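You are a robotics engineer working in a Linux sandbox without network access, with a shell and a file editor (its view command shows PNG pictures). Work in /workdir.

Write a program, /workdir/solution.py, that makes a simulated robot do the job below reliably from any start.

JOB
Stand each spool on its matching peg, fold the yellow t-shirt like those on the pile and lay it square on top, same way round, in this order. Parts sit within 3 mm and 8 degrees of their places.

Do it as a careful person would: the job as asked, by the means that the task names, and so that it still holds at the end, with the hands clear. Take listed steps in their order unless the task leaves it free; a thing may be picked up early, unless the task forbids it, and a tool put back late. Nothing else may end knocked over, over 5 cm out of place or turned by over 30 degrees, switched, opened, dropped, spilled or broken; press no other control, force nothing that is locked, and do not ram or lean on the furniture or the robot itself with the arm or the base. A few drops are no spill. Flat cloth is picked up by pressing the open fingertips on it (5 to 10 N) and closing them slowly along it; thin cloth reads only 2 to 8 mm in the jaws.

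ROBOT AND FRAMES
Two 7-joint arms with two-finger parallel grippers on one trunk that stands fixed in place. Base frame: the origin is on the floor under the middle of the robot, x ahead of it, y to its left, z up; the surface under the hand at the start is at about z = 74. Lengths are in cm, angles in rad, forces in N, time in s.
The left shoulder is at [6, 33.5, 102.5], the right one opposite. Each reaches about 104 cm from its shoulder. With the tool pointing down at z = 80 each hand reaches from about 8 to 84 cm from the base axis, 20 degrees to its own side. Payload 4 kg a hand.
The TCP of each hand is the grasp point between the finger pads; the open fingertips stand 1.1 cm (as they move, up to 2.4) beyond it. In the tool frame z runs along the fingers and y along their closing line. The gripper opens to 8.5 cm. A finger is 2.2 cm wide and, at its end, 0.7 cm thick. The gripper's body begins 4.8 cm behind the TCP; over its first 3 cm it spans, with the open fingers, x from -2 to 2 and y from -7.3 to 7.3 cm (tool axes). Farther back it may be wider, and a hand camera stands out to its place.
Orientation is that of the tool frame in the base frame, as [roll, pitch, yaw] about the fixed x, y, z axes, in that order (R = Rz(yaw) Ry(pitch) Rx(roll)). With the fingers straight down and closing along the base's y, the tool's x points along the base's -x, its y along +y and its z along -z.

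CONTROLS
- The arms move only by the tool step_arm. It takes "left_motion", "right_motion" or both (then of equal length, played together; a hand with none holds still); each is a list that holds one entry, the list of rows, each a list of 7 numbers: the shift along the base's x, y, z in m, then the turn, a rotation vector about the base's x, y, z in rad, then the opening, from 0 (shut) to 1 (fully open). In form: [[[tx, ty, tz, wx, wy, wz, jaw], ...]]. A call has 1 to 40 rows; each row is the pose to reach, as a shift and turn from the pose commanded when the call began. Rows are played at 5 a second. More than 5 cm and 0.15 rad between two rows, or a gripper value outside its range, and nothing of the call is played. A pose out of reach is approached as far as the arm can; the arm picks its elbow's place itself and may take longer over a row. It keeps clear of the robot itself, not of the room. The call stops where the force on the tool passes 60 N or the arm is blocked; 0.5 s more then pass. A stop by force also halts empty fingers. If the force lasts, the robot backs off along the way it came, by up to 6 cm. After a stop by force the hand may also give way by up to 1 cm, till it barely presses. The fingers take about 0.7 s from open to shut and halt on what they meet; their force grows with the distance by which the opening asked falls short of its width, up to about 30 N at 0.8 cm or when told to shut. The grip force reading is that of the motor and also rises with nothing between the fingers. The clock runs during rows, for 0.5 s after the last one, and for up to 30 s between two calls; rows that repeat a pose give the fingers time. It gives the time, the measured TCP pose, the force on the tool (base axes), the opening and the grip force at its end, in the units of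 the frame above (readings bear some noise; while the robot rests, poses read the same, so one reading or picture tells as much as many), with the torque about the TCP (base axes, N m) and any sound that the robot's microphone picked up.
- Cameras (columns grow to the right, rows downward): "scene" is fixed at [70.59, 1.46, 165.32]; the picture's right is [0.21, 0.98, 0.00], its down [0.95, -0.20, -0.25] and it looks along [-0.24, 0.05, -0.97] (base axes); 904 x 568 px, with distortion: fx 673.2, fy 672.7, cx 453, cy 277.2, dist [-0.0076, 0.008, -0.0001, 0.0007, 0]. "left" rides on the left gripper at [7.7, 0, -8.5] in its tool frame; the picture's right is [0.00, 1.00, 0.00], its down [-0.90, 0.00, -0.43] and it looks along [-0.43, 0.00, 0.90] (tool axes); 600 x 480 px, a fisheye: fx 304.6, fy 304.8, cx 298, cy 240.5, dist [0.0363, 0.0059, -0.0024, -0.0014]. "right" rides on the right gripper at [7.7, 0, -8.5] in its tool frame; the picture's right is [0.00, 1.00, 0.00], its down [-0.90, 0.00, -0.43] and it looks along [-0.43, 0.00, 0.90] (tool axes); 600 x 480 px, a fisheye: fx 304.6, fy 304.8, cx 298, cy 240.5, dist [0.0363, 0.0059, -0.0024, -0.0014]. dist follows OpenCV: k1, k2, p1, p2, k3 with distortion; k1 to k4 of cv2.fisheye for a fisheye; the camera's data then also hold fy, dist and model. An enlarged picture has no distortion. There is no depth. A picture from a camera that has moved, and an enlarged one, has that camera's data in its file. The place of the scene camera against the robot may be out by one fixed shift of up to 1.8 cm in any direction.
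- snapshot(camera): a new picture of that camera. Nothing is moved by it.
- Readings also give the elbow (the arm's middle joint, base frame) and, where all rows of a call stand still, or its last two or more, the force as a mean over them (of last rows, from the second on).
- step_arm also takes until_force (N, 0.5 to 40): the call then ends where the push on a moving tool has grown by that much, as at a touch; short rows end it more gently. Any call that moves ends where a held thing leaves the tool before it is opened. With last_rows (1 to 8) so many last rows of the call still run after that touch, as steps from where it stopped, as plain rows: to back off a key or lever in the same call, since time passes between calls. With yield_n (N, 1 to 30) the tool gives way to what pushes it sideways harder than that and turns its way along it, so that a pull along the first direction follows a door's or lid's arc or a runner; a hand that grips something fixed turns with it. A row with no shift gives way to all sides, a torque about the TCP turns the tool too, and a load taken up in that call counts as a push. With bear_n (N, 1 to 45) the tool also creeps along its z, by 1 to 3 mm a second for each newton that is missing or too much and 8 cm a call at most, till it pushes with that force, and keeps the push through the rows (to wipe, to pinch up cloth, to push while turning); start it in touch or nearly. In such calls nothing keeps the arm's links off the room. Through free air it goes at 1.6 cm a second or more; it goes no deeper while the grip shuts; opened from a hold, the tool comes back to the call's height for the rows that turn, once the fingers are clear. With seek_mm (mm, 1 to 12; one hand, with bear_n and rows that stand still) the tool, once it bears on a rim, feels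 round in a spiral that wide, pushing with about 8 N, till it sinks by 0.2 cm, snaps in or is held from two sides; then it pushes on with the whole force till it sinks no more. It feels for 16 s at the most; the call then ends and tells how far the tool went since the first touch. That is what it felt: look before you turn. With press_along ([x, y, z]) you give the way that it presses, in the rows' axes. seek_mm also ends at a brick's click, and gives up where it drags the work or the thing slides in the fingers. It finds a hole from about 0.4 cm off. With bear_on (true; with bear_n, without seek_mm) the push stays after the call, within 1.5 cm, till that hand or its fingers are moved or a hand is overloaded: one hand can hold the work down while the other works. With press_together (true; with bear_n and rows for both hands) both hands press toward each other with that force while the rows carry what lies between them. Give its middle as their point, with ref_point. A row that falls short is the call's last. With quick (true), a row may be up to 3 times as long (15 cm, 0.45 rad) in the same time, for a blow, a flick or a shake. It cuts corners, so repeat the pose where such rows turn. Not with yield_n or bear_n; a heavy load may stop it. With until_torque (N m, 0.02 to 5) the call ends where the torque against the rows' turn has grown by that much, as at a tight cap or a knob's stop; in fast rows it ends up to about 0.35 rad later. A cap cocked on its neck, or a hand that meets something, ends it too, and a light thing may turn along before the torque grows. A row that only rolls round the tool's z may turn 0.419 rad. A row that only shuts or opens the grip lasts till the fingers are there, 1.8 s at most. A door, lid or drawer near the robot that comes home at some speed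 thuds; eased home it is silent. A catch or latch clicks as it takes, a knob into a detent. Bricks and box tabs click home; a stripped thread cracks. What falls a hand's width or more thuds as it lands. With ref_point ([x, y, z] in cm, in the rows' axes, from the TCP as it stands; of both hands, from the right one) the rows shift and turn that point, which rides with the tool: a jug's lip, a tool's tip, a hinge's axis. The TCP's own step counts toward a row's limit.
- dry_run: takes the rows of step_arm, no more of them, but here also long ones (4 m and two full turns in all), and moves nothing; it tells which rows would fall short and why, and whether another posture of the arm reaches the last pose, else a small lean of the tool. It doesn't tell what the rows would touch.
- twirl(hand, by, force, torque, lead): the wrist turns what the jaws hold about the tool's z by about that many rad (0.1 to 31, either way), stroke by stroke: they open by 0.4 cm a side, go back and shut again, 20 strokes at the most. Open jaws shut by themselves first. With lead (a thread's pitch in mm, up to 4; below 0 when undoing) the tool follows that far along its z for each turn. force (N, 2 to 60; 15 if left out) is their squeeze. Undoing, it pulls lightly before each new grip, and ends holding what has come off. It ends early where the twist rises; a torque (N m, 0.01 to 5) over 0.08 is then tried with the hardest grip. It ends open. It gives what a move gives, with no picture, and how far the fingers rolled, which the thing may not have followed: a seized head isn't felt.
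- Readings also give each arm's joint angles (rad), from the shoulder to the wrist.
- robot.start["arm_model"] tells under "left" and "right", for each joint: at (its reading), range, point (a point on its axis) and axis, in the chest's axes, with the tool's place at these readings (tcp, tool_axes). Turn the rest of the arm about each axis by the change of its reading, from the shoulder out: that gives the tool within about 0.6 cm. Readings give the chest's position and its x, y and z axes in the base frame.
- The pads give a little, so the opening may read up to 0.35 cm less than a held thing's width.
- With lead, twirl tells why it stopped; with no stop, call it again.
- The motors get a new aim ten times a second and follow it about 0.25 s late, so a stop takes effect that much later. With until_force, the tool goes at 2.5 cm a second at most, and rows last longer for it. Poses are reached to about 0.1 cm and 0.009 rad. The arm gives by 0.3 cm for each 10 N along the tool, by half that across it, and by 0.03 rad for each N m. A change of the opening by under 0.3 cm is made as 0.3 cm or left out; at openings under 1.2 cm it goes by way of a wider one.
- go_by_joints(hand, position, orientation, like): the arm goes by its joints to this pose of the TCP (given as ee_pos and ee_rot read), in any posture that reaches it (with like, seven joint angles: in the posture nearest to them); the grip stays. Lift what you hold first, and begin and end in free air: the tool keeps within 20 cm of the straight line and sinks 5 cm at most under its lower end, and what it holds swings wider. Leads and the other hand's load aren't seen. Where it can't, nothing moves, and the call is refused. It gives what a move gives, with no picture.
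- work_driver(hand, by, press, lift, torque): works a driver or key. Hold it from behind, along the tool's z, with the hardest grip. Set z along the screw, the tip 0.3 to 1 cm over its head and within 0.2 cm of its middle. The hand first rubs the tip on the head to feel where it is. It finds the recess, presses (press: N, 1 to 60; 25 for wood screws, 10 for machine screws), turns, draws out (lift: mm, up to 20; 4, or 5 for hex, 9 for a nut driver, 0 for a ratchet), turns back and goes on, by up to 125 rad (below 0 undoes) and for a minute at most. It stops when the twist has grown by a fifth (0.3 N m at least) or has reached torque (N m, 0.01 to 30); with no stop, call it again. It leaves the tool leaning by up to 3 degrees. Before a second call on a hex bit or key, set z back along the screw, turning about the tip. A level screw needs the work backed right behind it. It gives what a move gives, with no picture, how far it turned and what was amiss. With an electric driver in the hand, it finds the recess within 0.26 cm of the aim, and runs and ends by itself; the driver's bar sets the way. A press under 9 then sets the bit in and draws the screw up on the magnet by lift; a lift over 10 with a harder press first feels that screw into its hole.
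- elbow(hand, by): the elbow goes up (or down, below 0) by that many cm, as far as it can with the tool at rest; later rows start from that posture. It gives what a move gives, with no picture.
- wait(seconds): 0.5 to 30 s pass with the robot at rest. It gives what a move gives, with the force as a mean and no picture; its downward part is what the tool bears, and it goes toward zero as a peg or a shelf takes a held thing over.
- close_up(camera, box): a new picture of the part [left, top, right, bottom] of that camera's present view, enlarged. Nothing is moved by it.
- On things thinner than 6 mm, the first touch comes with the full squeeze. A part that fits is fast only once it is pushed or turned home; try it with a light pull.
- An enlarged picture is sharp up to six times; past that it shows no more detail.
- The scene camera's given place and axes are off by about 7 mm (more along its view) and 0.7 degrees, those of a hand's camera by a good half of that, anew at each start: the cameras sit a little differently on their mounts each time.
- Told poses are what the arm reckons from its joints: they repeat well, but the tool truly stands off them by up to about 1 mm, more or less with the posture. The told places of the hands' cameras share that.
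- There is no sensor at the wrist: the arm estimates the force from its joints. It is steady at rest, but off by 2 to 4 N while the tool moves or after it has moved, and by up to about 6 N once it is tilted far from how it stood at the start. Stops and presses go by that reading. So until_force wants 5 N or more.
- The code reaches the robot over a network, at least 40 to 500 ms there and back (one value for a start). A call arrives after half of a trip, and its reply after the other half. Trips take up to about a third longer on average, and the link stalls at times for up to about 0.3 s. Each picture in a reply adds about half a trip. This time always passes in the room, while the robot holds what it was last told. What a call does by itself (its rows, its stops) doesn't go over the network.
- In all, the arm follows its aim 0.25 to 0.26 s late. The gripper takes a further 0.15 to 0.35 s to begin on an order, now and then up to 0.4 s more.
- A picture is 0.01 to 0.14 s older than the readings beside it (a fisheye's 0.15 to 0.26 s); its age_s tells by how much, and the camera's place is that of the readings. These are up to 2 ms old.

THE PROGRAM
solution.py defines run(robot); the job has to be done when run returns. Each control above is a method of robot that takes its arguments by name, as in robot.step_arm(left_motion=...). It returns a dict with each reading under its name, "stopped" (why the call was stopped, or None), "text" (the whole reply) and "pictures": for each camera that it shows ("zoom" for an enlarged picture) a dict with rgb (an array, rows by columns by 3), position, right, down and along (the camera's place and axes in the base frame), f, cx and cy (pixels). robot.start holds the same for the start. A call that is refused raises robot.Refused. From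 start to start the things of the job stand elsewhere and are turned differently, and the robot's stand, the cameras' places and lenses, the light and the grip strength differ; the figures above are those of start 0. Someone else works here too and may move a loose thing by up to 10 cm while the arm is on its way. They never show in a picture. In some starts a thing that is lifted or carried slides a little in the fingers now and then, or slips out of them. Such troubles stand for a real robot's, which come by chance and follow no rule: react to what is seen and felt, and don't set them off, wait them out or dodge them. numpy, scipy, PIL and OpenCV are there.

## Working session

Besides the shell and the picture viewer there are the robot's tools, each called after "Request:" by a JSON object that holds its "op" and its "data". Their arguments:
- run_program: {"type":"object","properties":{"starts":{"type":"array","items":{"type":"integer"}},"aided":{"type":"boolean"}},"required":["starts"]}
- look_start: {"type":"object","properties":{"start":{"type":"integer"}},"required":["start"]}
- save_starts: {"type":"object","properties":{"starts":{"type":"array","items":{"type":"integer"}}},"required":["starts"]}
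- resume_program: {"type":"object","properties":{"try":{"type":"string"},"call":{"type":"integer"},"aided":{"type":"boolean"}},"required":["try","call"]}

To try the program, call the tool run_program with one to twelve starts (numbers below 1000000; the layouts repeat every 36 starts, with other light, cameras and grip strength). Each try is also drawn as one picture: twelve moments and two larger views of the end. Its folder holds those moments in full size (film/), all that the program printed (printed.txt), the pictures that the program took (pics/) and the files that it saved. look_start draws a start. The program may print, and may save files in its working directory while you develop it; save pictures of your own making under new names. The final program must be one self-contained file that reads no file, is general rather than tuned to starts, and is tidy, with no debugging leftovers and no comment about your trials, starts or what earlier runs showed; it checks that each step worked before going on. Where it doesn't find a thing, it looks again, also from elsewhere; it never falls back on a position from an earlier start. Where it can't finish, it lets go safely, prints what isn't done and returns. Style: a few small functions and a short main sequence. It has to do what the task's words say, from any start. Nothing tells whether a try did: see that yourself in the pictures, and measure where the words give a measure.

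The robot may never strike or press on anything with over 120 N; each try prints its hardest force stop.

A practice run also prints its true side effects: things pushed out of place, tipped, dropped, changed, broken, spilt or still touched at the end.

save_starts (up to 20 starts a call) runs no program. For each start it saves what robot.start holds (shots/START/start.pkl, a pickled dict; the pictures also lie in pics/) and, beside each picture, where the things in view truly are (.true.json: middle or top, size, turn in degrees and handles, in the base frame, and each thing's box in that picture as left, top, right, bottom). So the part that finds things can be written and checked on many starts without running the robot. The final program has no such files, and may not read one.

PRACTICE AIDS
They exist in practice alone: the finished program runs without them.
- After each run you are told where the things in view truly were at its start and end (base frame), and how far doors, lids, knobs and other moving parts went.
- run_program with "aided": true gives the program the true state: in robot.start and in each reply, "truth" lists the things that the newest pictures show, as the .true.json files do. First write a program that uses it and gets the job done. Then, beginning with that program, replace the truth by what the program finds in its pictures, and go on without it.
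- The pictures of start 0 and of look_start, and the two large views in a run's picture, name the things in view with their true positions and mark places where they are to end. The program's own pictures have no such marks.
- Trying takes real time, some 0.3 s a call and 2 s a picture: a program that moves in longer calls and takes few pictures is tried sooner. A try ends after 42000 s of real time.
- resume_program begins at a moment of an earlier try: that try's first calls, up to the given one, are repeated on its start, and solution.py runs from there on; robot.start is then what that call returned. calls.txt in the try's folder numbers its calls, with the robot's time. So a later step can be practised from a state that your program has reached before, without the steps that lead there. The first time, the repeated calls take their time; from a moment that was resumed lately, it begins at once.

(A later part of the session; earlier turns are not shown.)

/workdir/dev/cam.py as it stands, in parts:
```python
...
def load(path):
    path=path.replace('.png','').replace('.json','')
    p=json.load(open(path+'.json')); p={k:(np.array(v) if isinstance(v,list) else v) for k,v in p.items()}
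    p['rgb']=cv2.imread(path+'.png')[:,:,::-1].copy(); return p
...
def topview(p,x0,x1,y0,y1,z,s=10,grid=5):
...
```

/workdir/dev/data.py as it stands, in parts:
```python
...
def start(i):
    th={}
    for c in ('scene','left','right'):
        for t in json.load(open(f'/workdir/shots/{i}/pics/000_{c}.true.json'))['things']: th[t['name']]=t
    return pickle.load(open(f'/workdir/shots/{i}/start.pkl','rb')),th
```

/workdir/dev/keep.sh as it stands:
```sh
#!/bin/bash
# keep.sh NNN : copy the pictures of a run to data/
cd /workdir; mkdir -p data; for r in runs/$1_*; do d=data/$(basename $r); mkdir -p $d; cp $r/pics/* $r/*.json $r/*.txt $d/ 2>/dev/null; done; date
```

```bash
cd /workdir; dev/keep.sh 031; for r in data/031_*; do echo == $r; cut -c1-260 $r/log.txt; done
```

```text
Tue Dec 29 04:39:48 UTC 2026
== data/031_start11
   NOTE 21.3 elbow left hand out of reach, approached as far as the arm can: row 1
mount [-28.91, -18.97, -40.37, 0.32, 0.38, -0.27]
match [0.15, 0.17, 0.04, 0.04, 0.03] [78.0, 78.0, 78.0, 78.1, 77.9]
   NOTE 53.1 elbow left hand out of reach, approached as far as the arm can: row 1
   NOTE 81.9 elbow left hand out of reach, approached as far as the arm can: row 1
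match [0.15, 0.04] [77.9, 77.9]
   NOTE 97.6 elbow left hand out of reach, approached as far as the arm can: row 1
pick 2 [52.87, 32.27] [52.88, 32.31] 3.12 0.2 3.01
hole off [0.04, -0.2] peg [64.04, 24.18]
seat [0.0, 0.0] -0.1 2.96
pick 0 [59.54, 8.17] [59.52, 8.19] 2.7 0.2 2.88
hole off [-0.13, -0.16] peg [54.81, 24.31]
seat [0.0, 0.0] -0.16 2.88
match [0.01, 0.02] [79.5, 79.6]
TRUTH [('red', [54.9, 24.5, 77.6], -106.0), ('whi', [49.8, 10.4, 75.4], 125.0), ('blu', [63.9, 24.5, 77.6], 172.0), ('ora', [79.8, 11.6, 75.4], -35.0), ('gre', [67.5, 20.7, 76.4], 67.0)]
fallen 4 0.98 [77.88, 8.25] 54.0
fallen 1 1.01 [77.62, 8.5] 54.0
right [77.69, 8.28, 74.68, 4.08, -0.18, 0.23, 4.5] True
righted [77.63, 8.32, 74.66, 4.09, -0.18, 0.23, 0.0] 0.0
match [0.03, 0.01] [79.6, 79.5]
TRUTH [('red', [54.9, 24.5, 77.6], -106.0), ('whi', [49.8, 10.4, 75.4], 125.0), ('blu', [63.9, 24.5, 77.6], 172.0), ('ora', [79.8, 11.6, 75.4], -35.0), ('gre', [67.5, 20.7, 76.4], 67.0)]
fallen 4 1.0 [77.75, 8.38] 45.0
fallen 1 1.09 [77.88, 8.38] 54.0
right [77.94, 8.15, 74.68, 4.08, -0.18, 0.23, 4.5] True
righted [77.88, 8.17, 74.67, 4.09, -0.18, 0.23, 0.0] 0.0
   NOTE 206.2 elbow left hand out of reach, approached as far as the arm can: row 1
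match [0.03, 0.03] [79.6, 79.6]
TRUTH [('red', [54.9, 24.5, 77.6], -106.0), ('whi', [49.8, 10.4, 75.4], 125.0), ('blu', [63.9, 24.5, 77.6], 172.0), ('ora', [79.8, 11.6, 75.4], -35.0), ('gre', [67.5, 20.7, 76.4], 67.0)]
fallen 4 1.14 [49.62, 10.0] 36.0
fallen 1 1.4 [49.75, 10.25] 31.5
right [49.58, 10.15, 74.67, 3.69, -0.25, 0.0, 4.5] True
righted [68.55, 14.34, 75.66, 3.15, 1.15, 0.01, 0.0] 3.01
   NOTE 241.7 elbow left hand out of reach, approached as far as the arm can: row 1
   NOTE 248.7 elbow left hand out of reach, approached as far as the arm can: row 1
match [0.02, 0.01, 0.02, 0.05] [79.6, 78.0, 78.0, 79.6]
pick 4 [67.69, 19.85] [67.65, 19.88] 1.52 0.2 3.01
hole off [-0.18, -0.17] peg [73.33, 24.27]
seat [0.0, 0.0] -0.03 3.01
pick 1 [67.42, 14.09] [67.5, 14.16] 2.84 0.2 2.85
hole off [-0.07, -0.17] peg [59.49, 24.39]
seat [0.0, 0.0] 0.01 2.85
match [0.01, 0.02, 0.01, 0.05] [79.6, 79.6, 79.5, 79.5]
TRUTH [('red', [54.9, 24.6, 77.6], -106.0), ('whi', [59.4, 24.6, 77.6], 108.0), ('blu', [63.9, 24.6, 77.6], 172.0), ('ora', [79.8, 11.6, 75.4], -35.0), ('gre', [73.3, 24.6, 77.6], 162.0)]
fallen 4 1.29 [79.88, 11.5] 54.0
fallen 1 1.71 [79.75, 11.25] 54.0
right [79.85, 11.03, 74.69, 4.08, -0.16, 0.26, 4.5] True
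righted [68.57, 14.25, 75.71, 3.16, 1.16, 0.01, 0.0] 2.85
   NOTE 339.3 elbow left hand out of reach, approached as far as the arm can: row 1
   NOTE 346.4 elbow left hand out of reach, approached as far as the arm can: row 1
match [0.03, 0.0, 0.02, 0.08, 0.06] [79.6, 78.0, 79.5, 79.6, 79.6]
pick 3 [67.03, 14.02] [67.07, 14.02] 2.83 0.2 3.01
hole off [-0.0, -0.12] peg [68.59, 24.37]
seat [0.0, 0.0] 0.09 3.01
match [0.02, 0.04, 0.02, 0.01, 0.04] [79.5, 79.5, 79.4, 79.4, 79.5]
== data/031_start22
   NOTE 21.4 elbow left hand out of reach, approached as far as the arm can: row 1
mount [12.86, -4.39, -3.92, 0.02, -0.07, -0.96]
match [0.01, 0.02, 0.03, 0.01, 0.03] [78.0, 78.0, 78.0, 78.0, 78.0]
   NOTE 67.2 elbow left hand out of reach, approached as far as the arm can: row 1
   NOTE 79.3 elbow left hand out of reach, approached as far as the arm can: row 1
   NOTE 90.5 step_arm left hand out of reach, approached as far as the arm can: row 13 (row 13: joint 6, 7 at its end (1 is at the shoulder); short by 0.3 cm and 0.052 rad)
   NOTE 91.7 elbow left hand out of reach, approached as far as the arm can: row 1
   NOTE 92.8 step_arm left hand out of reach, approached as far as the arm can: row 2 (row 2: joint 6, 7 at its end (1 is at the shoulder); short by 0.2 cm and 0.07 rad)
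  [ 92.8] n14 2s NOT-ARRIVED  | l [58.0, 18.0, 100.0, 4.4, 0.0, 0.0, 8.5] e[5.68, -8.4, 1.44] F1.6 w8.52 g0
   TEXT 
   NOTE 93.8 elbow left hand out of reach, approached as far as the arm can: row 1
   NOTE 94.8 step_arm left hand out of reach, approached as far as the arm can: row 2 (row 2: joint 6, 7 at its end (1 is at the shoulder); short by 0.5 cm and 0.087 rad)
  [ 94.8] n14 2s NOT-ARRIVED  | l [58.0, 18.0, 100.0, 4.4, 0.0, 0.0, 8.5] e[5.51, -8.12, 1.37] F2.3 w8.52 g0
   TEXT 
   NOTE 95.8 elbow left hand out of reach, approached as far as the arm can: row 1
   NOTE 96.9 step_arm left hand out of reach, approached as far as the arm can: row 2 (row 2: joint 6, 7 at its end (1 is at the shoulder); short by 0.5 cm and 0.087 rad)
  [ 96.9] n14 3s NOT-ARRIVED  | l [58.0, 18.0, 100.0, 4.4, 0.0, 0.0, 8.5] e[5.3, -7.92, 1.26] F0.1 w8.52 g0
   TEXT 
match [0.05, 0.04, 0.02] [78.0, 78.0, 78.0]
   NOTE 99.7 elbow left hand out of reach, approached as far as the arm can: row 1
pick 3 [50.59, 17.82] None 2.8 0.2 4.56
FAILED 3
   NOTE 112.6 elbow left hand out of reach, approached as far as the arm can: row 1
   NOTE 123.7 step_arm left hand out of reach, approached as far as the arm can: row 13 (row 13: joint 6, 7 at its end (1 is at the shoulder); short by 0.4 cm and 0.07 rad)
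   NOTE 125.0 elbow left hand out of reach, approached as far as the arm can: row 1
   NOTE 126.1 step_arm left hand out of reach, approached as far as the arm can: row 2 (row 2: joint 6, 7 at its end (1 is at the shoulder); short by 0.3 cm and 0.07 rad)
  [126.1] n14 2s NOT-ARRIVED  | l [58.0, 18.0, 100.0, 4.4, 0.0, 0.0, 8.5] e[5.79, -8.53, 1.54] F1.8 w8.48 g0
   TEXT 
   NOTE 127.1 elbow left hand out of reach, approached as far as the arm can: row 1
   NOTE 128.2 step_arm left hand out of reach, approached as far as the arm can: row 2 (row 2: joint 6, 7 at its end (1 is at the shoulder); short by 0.5 cm and 0.087 rad)
  [128.2] n14 2s NOT-ARRIVED  | l [58.0, 18.0, 100.0, 4.4, 0.0, 0.0, 8.5] e[5.64, -8.3, 1.47] F1.6 w8.48 g0
   TEXT 
   NOTE 129.1 elbow left hand out of reach, approached as far as the arm can: row 1
   NOTE 130.2 step_arm left hand out of reach, approached as far as the arm can: row 2 (row 2: joint 6, 7 at its end (1 is at the shoulder); short by 0.5 cm and 0.087 rad)
  [130.2] n14 2s NOT-ARRIVED  | l [58.0, 18.0, 100.0, 4.4, 0.0, 0.0, 8.5] e[5.39, -8.01, 1.35] F1.5 w8.48 g0
   TEXT 
match [0.04, 0.05, 0.03] [78.0, 78.0, 78.0]
   NOTE 132.7 elbow left hand out of reach, approached as far as the arm can: row 1
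pick 3 [50.6, 17.81] None 2.8 0.2 4.64
FAILED 3
   NOTE 145.9 elbow left hand out of reach, approached as far as the arm can: row 1
   NOTE 157.7 elbow left hand out of reach, approached as far as the arm can: row 1
   NOTE 159.2 step_arm left hand out of reach, approached as far as the arm can: row 3 (row 3: joint 6, 7 at its end (1 is at the shoulder); short by 0.2 cm and 0.052 rad)
  [159.2] n14 3s NOT-ARRIVED  | l [56.75, 20.73, 100.0, 4.4, 0.0, 0.0, 8.5] e[5.17, -7.7, 1.64] F-0.9 w8.48 g0
   TEXT 
   NOTE 160.1 elbow left hand out of reach, approached as far as the arm can: row 1
   NOTE 161.2 step_arm left hand out of reach, approached as far as the arm can: row 2 (row 2: joint 6, 7 at its end (1 is at the shoulder); short by 0.5 cm and 0.07 rad)
  [161.2] n14 2s NOT-ARRIVED  | l [56.75, 20.73, 100.0, 4.4, 0.0, 0.0, 8.5] e[4.93, -7.54, 1.55] F0.7 w8.48 g0
   TEXT 
   NOTE 162.2 elbow left hand out of reach, approached as far as the arm can: row 1
   NOTE 163.3 step_arm left hand out of reach, approached as far as the arm can: row 2 (row 2: joint 6, 7 at its end (1 is at the shoulder); short by 0.5 cm and 0.087 rad)
  [163.3] n14 2s NOT-ARRIVED  | l [56.75, 20.73, 100.0, 4.4, 0.0, 0.0, 8.5] e[4.82, -7.34, 1.45] F0.8 w8.48 g0
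   TEXT 
match [0.04, 0.05, 0.02] [78.0, 78.0, 78.0]
   NOTE 166.9 elbow left hand out of reach, approached as far as the arm can: row 1
pick 3 [50.58, 17.82] [50.54, 17.83] 2.8 0.2 3.0
hole off [-0.28, -0.08] peg [68.63, 29.44]
seat [0.0, 0.0] 2.7 3.0
seat [-0.25, 0.0] -0.25 3.0
   NOTE 192.8 elbow left hand out of reach, approached as far as the arm can: row 1
pick 2 [60.94, 13.8] [60.87, 13.81] 2.8 0.2 2.96
hole off [-0.02, -0.02] peg [64.1, 29.44]
seat [0.0, 0.0] -0.02 2.96
   NOTE 214.9 elbow left hand out of reach, approached as far as the arm can: row 1
pick 0 [69.51, 14.23] [69.49, 14.24] 2.85 0.2 2.88
hole off [-0.16, -0.12] peg [54.97, 29.42]
seat [0.0, 0.0] -0.02 2.88
   NOTE 237.3 elbow left hand out of reach, approached as far as the arm can: row 1
   NOTE 248.1 step_arm left hand out of reach, approached as far as the arm can: row 13 (row 13: joint 6, 7 at its end (1 is at the shoulder); short by 0.4 cm and 0.07 rad)
   NOTE 249.4 elbow left hand out of reach, approached as far as the arm can: row 1
   NOTE 250.4 step_arm left hand out of reach, approached as far as the arm can: row 2 (row 2: joint 6, 7 at its end (1 is at the shoulder); short by 0.6 cm and 0.087 rad)
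  [250.4] n14 2s NOT-ARRIVED  | l [54.08, 13.46, 100.0, 4.4, 0.0, 0.0, 8.5] e[6.01, -8.83, 1.57] F1.3 w8.48 g0
   TEXT 
   NOTE 251.4 elbow left hand out of reach, approached as far as the arm can: row 1
   NOTE 252.4 step_arm left hand out of reach, approached as far as the arm can: row 2 (row 2: joint 6, 7 at its end (1 is at the shoulder); short by 0.6 cm and 0.087 rad)
  [252.4] n14 2s NOT-ARRIVED  | l [54.08, 13.46, 100.0, 4.4, 0.0, 0.0, 8.5] e[5.87, -8.55, 1.45] F0.7 w8.48 g0
   TEXT 
   NOTE 253.4 elbow left hand out of reach, approached as far as the arm can: row 1
   NOTE 254.5 step_arm left hand out of reach, approached as far as the arm can: row 2 (row 2: joint 6, 7 at its end (1 is at the shoulder); short by 0.6 cm and 0.087 rad)
  [254.5] n14 2s NOT-ARRIVED  | l [54.08, 13.46, 100.0, 4.4, 0.0, 0.0, 8.5] e[5.68, -8.41, 1.42] F1.5 w8.48 g0
   TEXT 
match [0.02, 0.01, 0.01] [79.6, 79.8, 79.9]
TRUTH [('red', [55.0, 29.4, 77.6], -69.0), ('whi', [57.7, 24.5, 75.4], 171.0), ('blu', [64.2, 29.4, 77.6], 96.0), ('ora', [68.8, 29.5, 77.6], -128.0), ('gre', [54.2, 21.5, 75.4], -129.0)]
fallen 4 1.25 [58.38, 24.88] 67.5
   NOTE 259.5 elbow left hand out of reach, approached as far as the arm can: row 1
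fallen 1 1.63 [57.62, 24.5] 81.0
right [57.66, 24.7, 74.67, 1.41, -0.25, 0.0, 4.5] True
   NOTE 265.9 elbow left hand out of reach, approached as far as the arm can: row 1
righted [68.99, 19.34, 76.73, 3.14, 1.14, -0.0, 0.0] 3.0
   NOTE 287.5 elbow left hand out of reach, approached as far as the arm can: row 1
   NOTE 294.6 elbow left hand out of reach, approached as far as the arm can: row 1
match [0.04, 0.05, 0.02, 0.04] [79.5, 79.6, 78.0, 79.7]
pick 1 [68.45, 18.04] [68.39, 18.08] 2.9 0.2 3.0
hole off [-0.02, -0.07] peg [59.55, 29.36]
seat [0.0, 0.0] 0.02 3.0
   NOTE 332.8 elbow left hand out of reach, approached as far as the arm can: row 1
match [0.04, 0.05, 0.03, 0.02] [79.5, 79.5, 79.6, 79.7]
TRUTH [('red', [54.9, 29.4, 77.6], -69.0), ('whi', [59.4, 29.4, 77.6], -90.0), ('blu', [64.1, 29.4, 77.6], 96.0), ('ora', [68.6, 29.5, 77.6], -128.0), ('gre', [54.1, 21.6, 75.4], -129.0)]
fallen 4 1.28 [54.0, 21.62] 144.0
fallen 1 1.7 [54.12, 21.62] 135.0
right [53.99, 21.76, 74.67, 2.36, -0.25, 0.0, 4.5] True
righted [68.89, 19.29, 75.9, 3.14, 1.16, -0.0, 0.0] 3.0
   NOTE 374.4 elbow left hand out of reach, approached as far as the arm can: row 1
match [0.03, 0.06, 0.05, 0.04, 0.06] [78.0, 79.6, 79.6, 79.6, 79.8]
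pick 4 [67.97, 19.18] [67.88, 19.18] 2.91 0.2 2.92
hole off [0.05, -0.11] peg [73.3, 29.34]
seat [0.0, 0.0] 0.04 2.92
match [0.04, 0.05, 0.03, 0.04, 0.06] [79.5, 79.6, 79.6, 79.6, 79.6]
== data/031_start3
   NOTE 23.7 elbow left hand out of reach, approached as far as the arm can: row 1
mount [4.22, 13.17, -113.18, 1.2, -0.37, -0.45]
match [0.1, 0.09, 0.02, 0.09, 0.05] [78.0, 78.0, 78.0, 78.0, 78.0]
   NOTE 57.4 elbow left hand out of reach, approached as far as the arm can: row 1
   NOTE 78.8 elbow left hand out of reach, approached as far as the arm can: row 1
   NOTE 93.7 step_arm left hand out of reach, approached as far as the arm can: row 5 (row 5: joint 4 at its end (1 is at the shoulder); short by 0.5 cm and 0.087 rad)
   NOTE 105.3 elbow left hand out of reach, approached as far as the arm can: row 1
match [0.09, 0.05] [78.0, 78.1]
pick 4 [73.08, 19.51] [73.03, 19.55] 2.94 0.2 2.96
hole off [0.04, -0.08] peg [73.18, 29.35]
seat [0.0, 0.0] 0.05 2.96
pick 3 [57.17, 13.79] [57.1, 13.81] 2.77 0.2 2.89
hole off [-0.0, 0.04] peg [68.49, 29.43]
seat [0.0, 0.0] -0.05 2.89
match [0.03, 0.06] [79.7, 79.7]
TRUTH [('red', [45.9, 7.3, 75.4], 64.0), ('whi', [66.6, 11.5, 75.4], -55.0), ('blu', [49.4, 31.2, 75.4], 171.0), ('ora', [68.7, 29.5, 77.6], -1.0), ('gre', [73.3, 29.5, 77.6], -27.0)]
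fallen 4 1.23 [45.62, 7.5] 153.0
fallen 1 1.69 [45.75, 7.38] 157.5
right [45.57, 7.45, 74.67, 2.75, -0.25, 0.0, 4.5] True
righted [68.61, 19.3, 75.78, 3.13, 1.15, -0.01, 0.0] 2.99
   NOTE 205.5 elbow left hand out of reach, approached as far as the arm can: row 1
   NOTE 213.0 elbow left hand out of reach, approached as far as the arm can: row 1
match [0.02, 0.03, 0.04] [79.6, 78.0, 79.6]
pick 0 [67.43, 19.07] [67.33, 19.09] 2.91 0.2 2.86
hole off [-0.11, -0.1] peg [54.76, 29.44]
seat [0.0, 0.0] 0.03 2.86
   NOTE 254.0 elbow left hand out of reach, approached as far as the arm can: row 1
match [0.02, 0.03, 0.07] [79.7, 79.7, 79.7]
TRUTH [('red', [54.9, 29.4, 77.6], -179.0), ('whi', [66.6, 11.5, 75.4], -55.0), ('blu', [49.4, 31.2, 75.4], 171.0), ('ora', [68.7, 29.4, 77.6], -1.0), ('gre', [73.3, 29.5, 77.6], -27.0)]
fallen 4 1.24 [66.75, 11.38] 31.5
fallen 1 1.49 [66.5, 11.38] 36.0
right [66.34, 11.26, 74.67, 3.77, -0.25, 0.0, 4.5] True
righted [68.6, 19.29, 75.79, 3.14, 1.16, -0.0, 0.0] 2.99
   NOTE 292.6 elbow left hand out of reach, approached as far as the arm can: row 1
   NOTE 300.3 elbow left hand out of reach, approached as far as the arm can: row 1
match [0.02, 0.0, 0.03, 0.06] [78.0, 79.5, 79.6, 79.6]
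pick 1 [67.42, 19.09] [67.31, 19.1] 2.91 0.2 2.89
hole off [-0.06, -0.05] peg [59.32, 29.44]
seat [0.0, 0.0] 0.01 2.89
match [0.01, 0.01, 0.03, 0.06] [79.6, 79.6, 79.6, 79.6]
TRUTH [('red', [54.9, 29.4, 77.6], -179.0), ('whi', [59.5, 29.5, 77.6], -109.0), ('blu', [49.4, 31.2, 75.4], 171.0), ('ora', [68.7, 29.5, 77.6], -1.0), ('gre', [73.3, 29.5, 77.6], -27.0)]
fallen 4 0.98 [49.38, 31.5] 72.0
fallen 1 1.82 [49.25, 31.12] 81.0
right [49.25, 31.12, 74.65, 2.98, 0.0, 0.0, 5.6] False
righted [68.6, 19.22, 74.63, 1.57, -0.0, 0.0, 0.0] 4.01
   NOTE 377.4 elbow left hand out of reach, approached as far as the arm can: row 1
match [0.02, 0.01, 0.03, 0.06] [79.6, 79.6, 79.6, 79.6]
TRUTH [('red', [54.9, 29.4, 77.6], -179.0), ('whi', [59.5, 29.5, 77.6], -109.0), ('blu', [68.6, 19.1, 75.4], 90.0), ('ora', [68.7, 29.5, 77.6], -1.0), ('gre', [73.3, 29.5, 77.6], -27.0)]
fallen 4 1.54 [68.88, 19.0] 175.5
fallen 1 1.79 [68.5, 19.12] 4.5
right [68.33, 19.1, 74.67, 3.22, -0.21, 0.01, 4.5] True
righted [68.54, 19.25, 75.78, 3.13, 1.15, -0.02, 0.0] 2.99
   NOTE 418.5 elbow left hand out of reach, approached as far as the arm can: row 1
   NOTE 426.0 elbow left hand out of reach, approached as far as the arm can: row 1
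match [0.01, 0.02, 0.02, 0.03, 0.05] [78.0, 79.5, 79.6, 79.6, 79.6]
pick 2 [67.54, 19.1] [67.48, 19.11] 2.91 0.2 2.89
hole off [-0.07, -0.03] peg [63.96, 29.42]
seat [0.0, 0.0] -0.0 2.89
   NOTE 467.4 elbow left hand out of reach, approached as far as the arm can: row 1
match [0.02, 0.04, 0.02, 0.03, 0.05] [79.6, 79.5, 79.6, 79.5, 79.6]
== data/031_start30
   NOTE 22.7 elbow left hand out of reach, approached as far as the arm can: row 1
mount [-17.69, -5.24, -169.85, -0.13, -0.85, 0.42]
match [0.01, 0.12, 0.02, 0.12, 0.03] [77.9, 78.0, 77.9, 78.0, 78.1]
   NOTE 54.6 elbow left hand out of reach, approached as far as the arm can: row 1
   NOTE 72.7 elbow left hand out of reach, approached as far as the arm can: row 1
   NOTE 89.3 elbow left hand out of reach, approached as far as the arm can: row 1
match [0.13, 0.12] [77.9, 77.9]
pick 3 [50.87, 9.42] None 2.65 0.2 0.0
FAILED 3
match [0.17, 0.07] [78.0, 78.0]
pick 3 [58.53, 11.78] [58.47, 11.86] 2.55 0.2 2.96
hole off [-0.06, -0.04] peg [68.68, 19.55]
seat [0.0, 0.0] 3.05 2.96
seat [-0.25, 0.0] -0.02 2.92
pick 1 [54.27, 3.76] [54.2, 3.85] 2.59 0.2 2.92
hole off [-0.21, -0.11] peg [59.31, 19.4]
seat [0.0, 0.0] -0.03 2.92
match [0.02, 0.03] [79.6, 79.6]
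TRUTH [('red', [76.7, 7.9, 75.4], 89.0), ('whi', [59.5, 19.5, 77.6], -40.0), ('blu', [64.8, 2.8, 75.4], 82.0), ('ora', [68.7, 19.6, 77.6], -28.0), ('gre', [65.4, 14.1, 75.4], -34.0)]
fallen 4 1.41 [77.12, 7.88] 4.5
fallen 1 1.74 [76.62, 7.62] 175.5
right [76.71, 7.54, 74.66, 3.06, 0.12, 0.1, 4.5] False
  [200.7] n10 4s NOT-ARRIVED  | l [68.85, 9.5, 76.16, 3.14, 0.12, 0.0, 0.0] e[3.95, -0.89, 7.88] F-1.5 w0.00 g31
   TEXT stopped in row 6 (left hand): the held thing left the tool; the commanded pose is now the measured one
righted [72.8, 8.61, 84.04, 3.1, 0.12, 0.05, 0.0] 0.0
   NOTE 208.0 elbow left hand out of reach, approached as far as the arm can: row 1
match [0.01, 0.0, 0.03] [79.6, 78.0, 79.5]
pick 0 [66.68, 7.57] [66.51, 7.6] 2.74 0.2 2.88
hole off [-0.09, -0.12] peg [54.82, 19.25]
seat [0.0, 0.0] 0.02 2.88
match [0.03, 0.03, 0.03] [79.5, 79.5, 79.6]
TRUTH [('red', [54.9, 19.4, 77.6], 109.0), ('whi', [59.5, 19.4, 77.6], -39.0), ('blu', [64.8, 2.8, 75.4], 82.0), ('ora', [68.7, 19.6, 77.6], -28.0), ('gre', [65.4, 14.1, 75.4], -34.0)]
fallen 4 1.41 [64.88, 2.75] 175.5
fallen 1 1.74 [64.75, 2.5] 171.0
right [64.62, 2.49, 74.66, 2.98, -0.16, 0.03, 4.5] True
righted [69.22, 9.44, 76.13, 3.17, 1.15, -0.0, 0.0] 2.96
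   NOTE 279.5 elbow left hand out of reach, approached as far as the arm can: row 1
   NOTE 285.8 elbow left hand out of reach, approached as far as the arm can: row 1
match [0.03, 0.02, 0.01, 0.03] [79.5, 77.8, 79.5, 79.5]
pick 2 [67.78, 9.24] [67.51, 9.16] 2.77 0.2 2.96
hole off [-0.26, -0.05] peg [64.07, 19.82]
seat [0.0, 0.0] 2.83 2.96
seat [-0.25, -0.01] 2.8 2.96
seat [0.13, -0.21] 2.81 2.96
seat [0.12, 0.22] 2.8 2.96
seat [-0.12, -0.22] -0.23 2.96
match [0.01, 0.02, 0.01, 0.04] [79.5, 79.5, 79.5, 79.5]
TRUTH [('red', [55.0, 19.5, 77.6], 109.0), ('whi', [59.6, 19.6, 77.6], -39.0), ('blu', [64.2, 19.7, 77.6], 84.0), ('ora', [68.8, 19.8, 77.6], -28.0), ('gre', [65.4, 14.4, 75.4], -35.0)]
fallen 4 1.52 [65.62, 14.5] 54.0
fallen 1 1.84 [65.5, 14.12] 54.0
right [65.38, 13.96, 74.67, 4.08, -0.25, 0.0, 4.5] True
righted [69.21, 9.63, 75.71, 3.19, 1.15, 0.02, 0.0] 3.0
   NOTE 367.3 elbow left hand out of reach, approached as far as the arm can: row 1
   NOTE 373.4 elbow left hand out of reach, approached as far as the arm can: row 1
match [0.02, 0.04, 0.01, 0.03, 0.04] [78.0, 79.6, 79.6, 79.6, 79.6]
pick 4 [68.23, 9.5] [68.08, 9.51] 2.77 0.2 2.92
hole off [-0.0, -0.05] peg [73.5, 19.89]
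seat [0.0, 0.0] 0.09 2.92
match [0.03, 0.05, 0.01, 0.03, 0.04] [79.5, 79.5, 79.5, 79.5, 79.5]
```

```bash
cd /workdir; sed -E 's/ r tcp.*//' data/031_start22/trace.txt | head -75
```

```text
go_by_joints 7.5 l tcp [46, 29, 104] el [16, 36, 143] q [-0.2, 0.3, -0.4, 1.6, 0.1, 1.3, -0.2]
go_by_joints 16.1 l tcp [46, 29, 104] el [16, 36, 143] q [-0.2, 0.3, -0.4, 1.6, 0.1, 1.3, -0.2]
step_arm 19.6 l tcp [52, 9, 102] el [31, 31, 137] q [0.1, 0.6, -0.8, 1.2, 0.4, 1.5, 0.8]
elbow 21.4 l tcp [52, 9, 102] el [28, 28, 138] q [0.2, 0.6, -0.4, 1.2, 0.2, 1.4, 0.9]
step_arm 24.1 l tcp [71, 7, 97] el [40, 23, 124] q [0.3, 1.0, -0.4, 0.5, 0.3, 1.6, 1.1]
step_arm 27.9 l tcp [64, 9, 104] el [36, 23, 130] q [0.3, 0.9, -0.2, 0.5, 0.1, 1.7, -0.4]
step_arm 31.6 l tcp [58, 18, 102] el [28, 27, 138] q [0.3, 0.6, 0.1, 1.1, -0.0, 1.4, -1.5]
step_arm 37.4 l tcp [65, 19, 84] el [36, 31, 132] q [0.1, 0.8, -0.3, 1.4, 0.3, 0.8, -0.2]
step_arm 38.5 l tcp [65, 19, 83] el [36, 31, 132] q [0.1, 0.8, -0.3, 1.4, 0.3, 0.8, -0.2]
step_arm 41.5 l tcp [65, 19, 77] el [38, 30, 129] q [0.1, 0.9, -0.2, 1.5, 0.3, 0.6, -0.2]
step_arm 43.3 l tcp [65, 19, 77] el [38, 30, 129] q [0.1, 0.9, -0.2, 1.5, 0.3, 0.6, -0.2]
step_arm 44.7 l tcp [65, 19, 84] el [36, 32, 132] q [0.1, 0.8, -0.3, 1.4, 0.3, 0.8, -0.2]
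step_arm 47.2 l tcp [63, 19, 83] el [36, 30, 132] q [0.1, 0.8, -0.0, 2.2, 0.2, -0.9, -0.0]
step_arm 48.5 l tcp [63, 19, 83] el [36, 30, 132] q [0.1, 0.8, -0.0, 2.2, 0.2, -0.9, -0.0]
step_arm 49.3 l tcp [63, 19, 83] el [36, 30, 132] q [0.1, 0.8, -0.0, 2.2, 0.2, -0.9, -0.0]
step_arm 52.0 l tcp [57, 19, 84] el [31, 29, 136] q [0.2, 0.6, -0.1, 1.7, 0.2, 0.6, -0.1]
step_arm 53.1 l tcp [57, 19, 83] el [31, 29, 136] q [0.2, 0.6, -0.1, 1.7, 0.2, 0.6, -0.1]
step_arm 56.3 l tcp [57, 19, 77] el [35, 28, 133] q [0.2, 0.8, -0.1, 1.8, 0.2, 0.4, -0.1]
step_arm 58.1 l tcp [57, 19, 77] el [35, 28, 133] q [0.2, 0.8, -0.1, 1.8, 0.2, 0.4, -0.1]
step_arm 59.5 l tcp [57, 19, 84] el [31, 29, 136] q [0.2, 0.6, -0.1, 1.7, 0.1, 0.6, -0.1]
step_arm 61.6 l tcp [59, 22, 84] el [31, 54, 129] q [-0.7, 0.9, -0.8, 2.1, 0.5, -0.1, 0.5]
step_arm 62.9 l tcp [59, 22, 84] el [31, 54, 129] q [-0.7, 0.9, -0.8, 2.1, 0.5, -0.1, 0.5]
step_arm 63.8 l tcp [59, 22, 84] el [31, 54, 129] q [-0.7, 0.9, -0.8, 2.1, 0.5, -0.1, 0.5]
elbow 67.2 l tcp [59, 22, 84] el [32, 39, 135] q [-0.2, 0.7, -0.1, 2.1, 1.3, -0.6, -0.5]
step_arm 70.6 l tcp [51, 18, 84] el [23, 14, 136] q [0.9, 0.6, 0.8, 1.9, 2.3, -0.7, -2.4]
step_arm 71.8 l tcp [51, 18, 83] el [23, 14, 136] q [0.9, 0.7, 0.8, 2.0, 2.3, -0.7, -2.4]
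step_arm 75.0 l tcp [51, 18, 78] el [26, 13, 133] q [0.8, 0.7, 0.7, 2.0, 2.2, -0.5, -2.2]
step_arm 75.9 l tcp [51, 18, 78] el [27, 13, 133] q [0.8, 0.7, 0.7, 2.0, 2.2, -0.5, -2.2]
step_arm 77.3 l tcp [51, 18, 84] el [23, 14, 136] q [0.9, 0.6, 0.8, 2.0, 2.3, -0.7, -2.4]
elbow 79.3 l tcp [51, 18, 84] el [25, 22, 139] q [0.6, 0.5, 0.3, 1.9, 2.8, -0.5, -2.8]
step_arm 83.0 l tcp [52, 9, 102] el [22, 18, 138] q [0.8, 0.6, 0.5, 1.2, 2.9, -1.4, -1.9]
step_arm 85.9 l tcp [71, 7, 97] el [38, 16, 124] q [0.5, 1.0, 0.6, 0.5, 2.7, -1.6, -1.9]
step_arm 90.5 l tcp [64, 9, 104] el [36, 10, 121] q [0.7, 1.1, 1.8, 0.6, 1.7, -2.0, -3.1]
elbow 91.7 l tcp [64, 9, 104] el [36, 10, 121] q [0.7, 1.1, 1.8, 0.6, 1.7, -2.0, -3.1]
step_arm 92.8 l tcp [64, 10, 104] el [35, 9, 121] q [0.7, 1.1, 1.8, 0.7, 1.7, -2.0, -3.1]
elbow 93.8 l tcp [64, 10, 104] el [35, 9, 121] q [0.7, 1.1, 1.8, 0.7, 1.7, -2.0, -3.1]
step_arm 94.8 l tcp [63, 10, 104] el [35, 8, 121] q [0.7, 1.1, 1.8, 0.7, 1.7, -2.0, -3.1]
elbow 95.8 l tcp [63, 10, 104] el [35, 8, 121] q [0.7, 1.1, 1.8, 0.7, 1.7, -2.0, -3.1]
step_arm 96.9 l tcp [63, 10, 104] el [35, 8, 120] q [0.7, 1.1, 1.8, 0.7, 1.7, -2.1, -3.1]
elbow 99.7 l tcp [63, 10, 104] el [35, 8, 120] q [0.7, 1.1, 1.8, 0.7, 1.7, -2.1, -3.1]
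step_arm 102.3 l tcp [51, 18, 84] el [23, -3, 116] q [1.2, 1.2, 1.7, 2.0, 1.7, -1.5, -2.0]
step_arm 103.5 l tcp [50, 18, 83] el [23, -3, 115] q [1.2, 1.2, 1.7, 2.0, 1.7, -1.5, -2.0]
step_arm 106.6 l tcp [51, 18, 78] el [24, -4, 112] q [1.1, 1.3, 1.6, 2.0, 1.6, -1.4, -1.9]
step_arm 107.5 l tcp [51, 18, 78] el [24, -4, 112] q [1.1, 1.3, 1.6, 2.0, 1.6, -1.4, -1.9]
step_arm 109.0 l tcp [50, 18, 84] el [23, -3, 116] q [1.2, 1.2, 1.7, 2.0, 1.7, -1.5, -2.0]
elbow 112.6 l tcp [50, 18, 84] el [24, 21, 138] q [0.6, 0.5, 0.4, 1.9, 2.7, -0.5, -2.7]
step_arm 116.3 l tcp [52, 9, 102] el [22, 18, 138] q [0.8, 0.6, 0.6, 1.2, 2.9, -1.4, -1.9]
step_arm 119.2 l tcp [71, 7, 97] el [38, 16, 125] q [0.5, 1.0, 0.6, 0.5, 2.7, -1.6, -1.8]
step_arm 123.7 l tcp [64, 9, 104] el [36, 10, 121] q [0.7, 1.1, 1.8, 0.6, 1.7, -2.0, -3.1]
elbow 125.0 l tcp [64, 9, 104] el [36, 10, 121] q [0.7, 1.1, 1.8, 0.6, 1.7, -2.0, -3.1]
step_arm 126.1 l tcp [64, 9, 104] el [35, 9, 121] q [0.7, 1.1, 1.8, 0.7, 1.7, -2.0, -3.1]
elbow 127.1 l tcp [64, 9, 104] el [35, 9, 121] q [0.7, 1.1, 1.8, 0.7, 1.7, -2.0, -3.1]
step_arm 128.2 l tcp [64, 10, 104] el [35, 9, 120] q [0.7, 1.1, 1.8, 0.7, 1.7, -2.0, -3.1]
elbow 129.1 l tcp [64, 10, 104] el [35, 9, 120] q [0.7, 1.1, 1.8, 0.7, 1.7, -2.0, -3.1]
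step_arm 130.2 l tcp [63, 10, 104] el [35, 8, 120] q [0.7, 1.1, 1.8, 0.7, 1.7, -2.0, -3.1]
elbow 132.7 l tcp [63, 10, 104] el [35, 8, 120] q [0.7, 1.1, 1.8, 0.7, 1.7, -2.0, -3.1]
step_arm 135.4 l tcp [51, 18, 84] el [23, -3, 116] q [1.2, 1.2, 1.7, 2.0, 1.7, -1.5, -2.0]
step_arm 136.6 l tcp [51, 18, 83] el [23, -3, 115] q [1.2, 1.3, 1.7, 2.0, 1.7, -1.5, -2.0]
step_arm 140.0 l tcp [50, 18, 78] el [24, -4, 111] q [1.1, 1.3, 1.6, 2.0, 1.6, -1.4, -1.9]
step_arm 140.9 l tcp [51, 18, 78] el [24, -4, 111] q [1.1, 1.3, 1.6, 2.0, 1.6, -1.4, -1.9]
step_arm 142.4 l tcp [51, 18, 84] el [23, -3, 116] q [1.2, 1.2, 1.7, 2.0, 1.7, -1.5, -2.0]
elbow 145.9 l tcp [51, 18, 84] el [24, 20, 138] q [0.7, 0.5, 0.5, 2.0, 2.6, -0.5, -2.7]
step_arm 149.6 l tcp [51, 12, 102] el [21, 19, 139] q [0.8, 0.5, 0.6, 1.3, 2.9, -1.4, -1.8]
step_arm 152.5 l tcp [70, 10, 97] el [39, 17, 124] q [0.5, 1.0, 0.6, 0.5, 2.7, -1.7, -1.8]
step_arm 156.5 l tcp [63, 12, 104] el [33, 11, 126] q [0.7, 1.0, 1.3, 0.7, 2.2, -1.9, -3.1]
elbow 157.7 l tcp [63, 12, 104] el [33, 11, 126] q [0.7, 1.0, 1.3, 0.7, 2.2, -1.9, -3.1]
step_arm 159.2 l tcp [62, 13, 104] el [34, 8, 121] q [0.8, 1.1, 1.8, 0.9, 1.8, -2.0, -3.1]
elbow 160.1 l tcp [62, 13, 104] el [34, 8, 121] q [0.8, 1.1, 1.8, 0.9, 1.8, -2.0, -3.1]
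step_arm 161.2 l tcp [62, 13, 104] el [34, 7, 121] q [0.8, 1.1, 1.8, 0.9, 1.8, -2.0, -3.1]
elbow 162.2 l tcp [62, 13, 104] el [34, 7, 121] q [0.8, 1.1, 1.8, 0.9, 1.8, -2.0, -3.1]
step_arm 163.3 l tcp [62, 13, 104] el [34, 7, 121] q [0.8, 1.1, 1.8, 0.9, 1.8, -2.0, -3.1]
elbow 166.9 l tcp [62, 13, 104] el [34, 7, 121] q [0.8, 1.1, 1.8, 0.9, 1.8, -2.0, -3.1]
step_arm 169.6 l tcp [51, 18, 84] el [23, -3, 117] q [1.2, 1.2, 1.7, 2.0, 1.8, -1.4, -2.0]
step_arm 170.7 l tcp [50, 18, 83] el [23, -3, 117] q [1.2, 1.2, 1.6, 2.0, 1.7, -1.4, -2.0]
step_arm 173.8 l tcp [50, 18, 78] el [24, -4, 113] q [1.1, 1.3, 1.5, 2.0, 1.6, -1.4, -1.9]
```

```bash
cd /workdir; python3 - <<'E'
import pickle
s=pickle.load(open('shots/0/start.pkl','rb'))
for h in ('left','right'):
    print(h,[ (j['range']) for j in s['arm_model'][h]['joints']] if 'joints' in s['arm_model'][h] else s['arm_model'][h])
E
```

```text
left {'at': [0.05271, 0.22026, -0.41888, 1.53746, 0.09023, 1.40324, 2.66442], 'range': [[-3.05433, 3.05433], [-2.19911, 2.19911], [-3.05433, 3.05433], [0.03491, 2.53073], [-3.05433, 3.05433], [-2.04204, 2.04204], [-3.05433, 3.05433]], 'point': [[6.0, 33.0, -12.84], [6.03, 33.54, 0.0], [10.65, 33.93, 20.53], [14.96, 33.12, 41.12], [32.93, 23.11, 37.69], [42.19, 18.29, 35.92], [42.18, 18.27, 19.18]], 'axis': [[0.0, 0.0, -1.0], [0.0526, 0.9986, 0.0], [0.2182, -0.0115, 0.9758], [0.4445, 0.8914, -0.0889], [0.8756, -0.4533, -0.1671], [0.4597, 0.8881, -0.0001], [-0.0003, 0.0001, -1.0]], 'slides': [False, False, False, False, False, False, False], 'tcp': [42.18, 18.28, 4.97], 'tool_axes': [[-1.0, 0.0005, 0.0003], [0.0005, 1.0, 0.0001], [-0.0003, 0.0001, -1.0]]}
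right {'at': [-0.31049, 0.55048, -0.96883, 1.43292, 0.45361, 1.39417, 2.47453], 'range': [[-3.05433, 3.05433], [-2.19911, 2.19911], [-3.05433, 3.05433], [0.03491, 2.53073], [-3.05433, 3.05433], [-2.04204, 2.04204], [-3.05433, 3.05433]], 'point': [[6.0, -33.0, -12.84], [5.84, -33.51, 0.0], [16.12, -37.48, 17.93], [26.29, -40.36, 36.13], [42.08, -27.18, 32.73], [50.26, -20.71, 30.87], [50.24, -20.71, 14.12]], 'axis': [[0.0, 0.0, 1.0], [0.3055, 0.9522, 0.0], [-0.4981, 0.1598, -0.8522], [-0.4958, 0.7538, 0.4312], [-0.7731, -0.6093, 0.1763], [-0.6191, 0.7853, -0.0002], [0.0003, 0.0006, 1.0]], 'slides': [False, False, False, False, False, False, False], 'tcp': [50.24, -20.72, -0.08], 'tool_axes': [[-1.0, -0.0005, 0.0003], [-0.0005, 1.0, -0.0005], [-0.0003, -0.0006, -1.0]]}
```

```bash
cd /workdir; cat dev/cam.py | head -40; cat dev/sv.py; ls data/031_start11 | head -60; cat data/031_start11/calls.txt | grep -n snapshot | head -40
```

```text
import json, numpy as np, cv2
def load(path):
    path=path.replace('.png','').replace('.json','')
    p=json.load(open(path+'.json')); p={k:(np.array(v) if isinstance(v,list) else v) for k,v in p.items()}
    p['rgb']=cv2.imread(path+'.png')[:,:,::-1].copy(); return p
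def project(p, P):
    d=np.asarray(P,float)-p['position']
    x,y,z=d@p['right'],d@p['down'],d@p['along']
    m=p.get('model'); k=p.get('dist')
    if m=='fisheye':
        r=np.hypot(x,y)+1e-9; t=np.arctan2(r,z); td=t*(1+k[0]*t**2+k[1]*t**4+k[2]*t**6+k[3]*t**8)
        u,v=x/r*td,y/r*td
    else:
        u,v=x/z,y/z
        if k is not None:
            r2=u*u+v*v; s=1+k[0]*r2+k[1]*r2**2+k[4]*r2**3
            u,v=u*s+2*k[2]*u*v+k[3]*(r2+2*u*u), v*s+k[2]*(r2+2*v*v)+2*k[3]*u*v
    return np.stack([p['f']*u+p['cx'],p.get('fy',p['f'])*v+p['cy']],-1)
def topview(p,x0,x1,y0,y1,z,s=10,grid=5):
    # far x at top, left y at left (as the robot sees it)
    xs=x1-(np.arange(int((x1-x0)*s))+.5)/s; ys=y1-(np.arange(int((y1-y0)*s))+.5)/s
    X,Y=np.meshgrid(xs,ys,indexing='ij')
    uv=project(p,np.stack([X,Y,np.full_like(X,z)],-1)).astype(np.float32)
    im=cv2.remap(p['rgb'],uv[...,0],uv[...,1],cv2.INTER_LINEAR)[:,:,::-1].copy()
    if grid:
        ov=im.copy()
        for x in np.arange(np.ceil(x0/grid)*grid,x1,grid):
            r=int((x1-x)*s); cv2.line(ov,(0,r),(im.shape[1],r),(255,255,255),1); cv2.putText(im,'%g'%x,(0,r-2),0,.4,(255,0,255),1); cv2.putText(ov,'%g'%x,(0,r-2),0,.4,(255,0,255),1)
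        for y in np.arange(np.ceil(y0/grid)*grid,y1,grid):
            c=int((y1-y)*s); cv2.line(ov,(c,0),(c,im.shape[0]),(255,255,255),1); cv2.putText(im,'%g'%y,(c+2,10),0,.4,(255,0,255),1); cv2.putText(ov,'%g'%y,(c+2,10),0,.4,(255,0,255),1)
        im=cv2.addWeighted(im,.75,ov,.25,0)
    return im
import glob, json, numpy as np, cv2
from dev.cam import load
NAMES = ["red","white","blue","orange","green"]
def runs(pat="025_*"):
    for d in sorted(glob.glob("/workdir/data/"+pat)):
        T=json.load(open(d+"/things.json"))
        P={h:[load(f) for f in sorted(glob.glob(d+f"/*_{h}.png"))[1:]] for h in ("left","right")}
        yield d.split("_")[-1],T,P
000_left.json
000_left.png
000_right.json
000_right.png
000_scene.json
000_scene.png
006_left.json
006_left.png
010_left.json
010_left.png
012_left.json
012_left.png
015_left.json
015_left.png
018_left.json
018_left.png
031_left.json
031_left.png
042_left.json
042_left.png
055_left.json
055_left.png
057_left.json
057_left.png
060_left.json
060_left.png
062_left.json
062_left.png
066_left.json
066_left.png
073_left.json
073_left.png
082_left.json
082_left.png
089_left.json
089_left.png
098_left.json
098_left.png
100_left.json
100_left.png
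102_left.json
102_left.png
105_left.json
105_left.png
107_left.json
107_left.png
116_left.json
116_left.png
118_left.json
118_left.png
120_left.json
120_left.png
123_left.json
123_left.png
125_left.json
125_left.png
134_left.json
134_left.png
137_left.json
137_left.png
4:4 19.8 s snapshot
7:7 23.9 s snapshot
9:9 27.4 s snapshot
11:11 30.9 s snapshot
13:13 37.7 s snapshot
23:23 55.8 s snapshot
32:32 69.2 s snapshot
42:42 84.8 s snapshot
44:44 87.4 s snapshot
46:46 90.9 s snapshot
48:48 94.4 s snapshot
51:51 101.0 s snapshot
57:57 109.5 s snapshot
64:64 119.2 s snapshot
70:70 127.8 s snapshot
77:77 138.3 s snapshot
79:79 141.1 s snapshot
81:81 144.5 s snapshot
83:83 148.0 s snapshot
85:85 155.6 s snapshot
92:92 171.8 s snapshot
94:94 174.5 s snapshot
96:96 177.9 s snapshot
98:98 181.4 s snapshot
100:100 188.5 s snapshot
107:107 204.5 s snapshot
110:110 208.8 s snapshot
112:112 212.2 s snapshot
114:114 215.7 s snapshot
116:116 222.5 s snapshot
126:126 246.3 s snapshot
129:129 251.3 s snapshot
131:131 254.8 s snapshot
133:133 258.2 s snapshot
135:135 265.8 s snapshot
141:141 275.6 s snapshot
148:148 284.3 s snapshot
154:154 293.5 s snapshot
161:161 304.0 s snapshot
163:163 306.6 s snapshot
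```

```bash
cd /workdir; cat > dev/t13.py <<'E'
from dev.sv import *
from dev.cam import topview
F=["data/031_start11/%03d_left.png"%k for k in (98,100,102,105)]
ims=[topview(load(f),42,90,-4,36,75.45,s=9,grid=0) for f in F]
cv2.imwrite("dev/o.jpg",np.vstack([np.hstack(ims[:2]),np.hstack(ims[2:])]))
E
dev/py dev/t13.py
```

```text
(no output)
```

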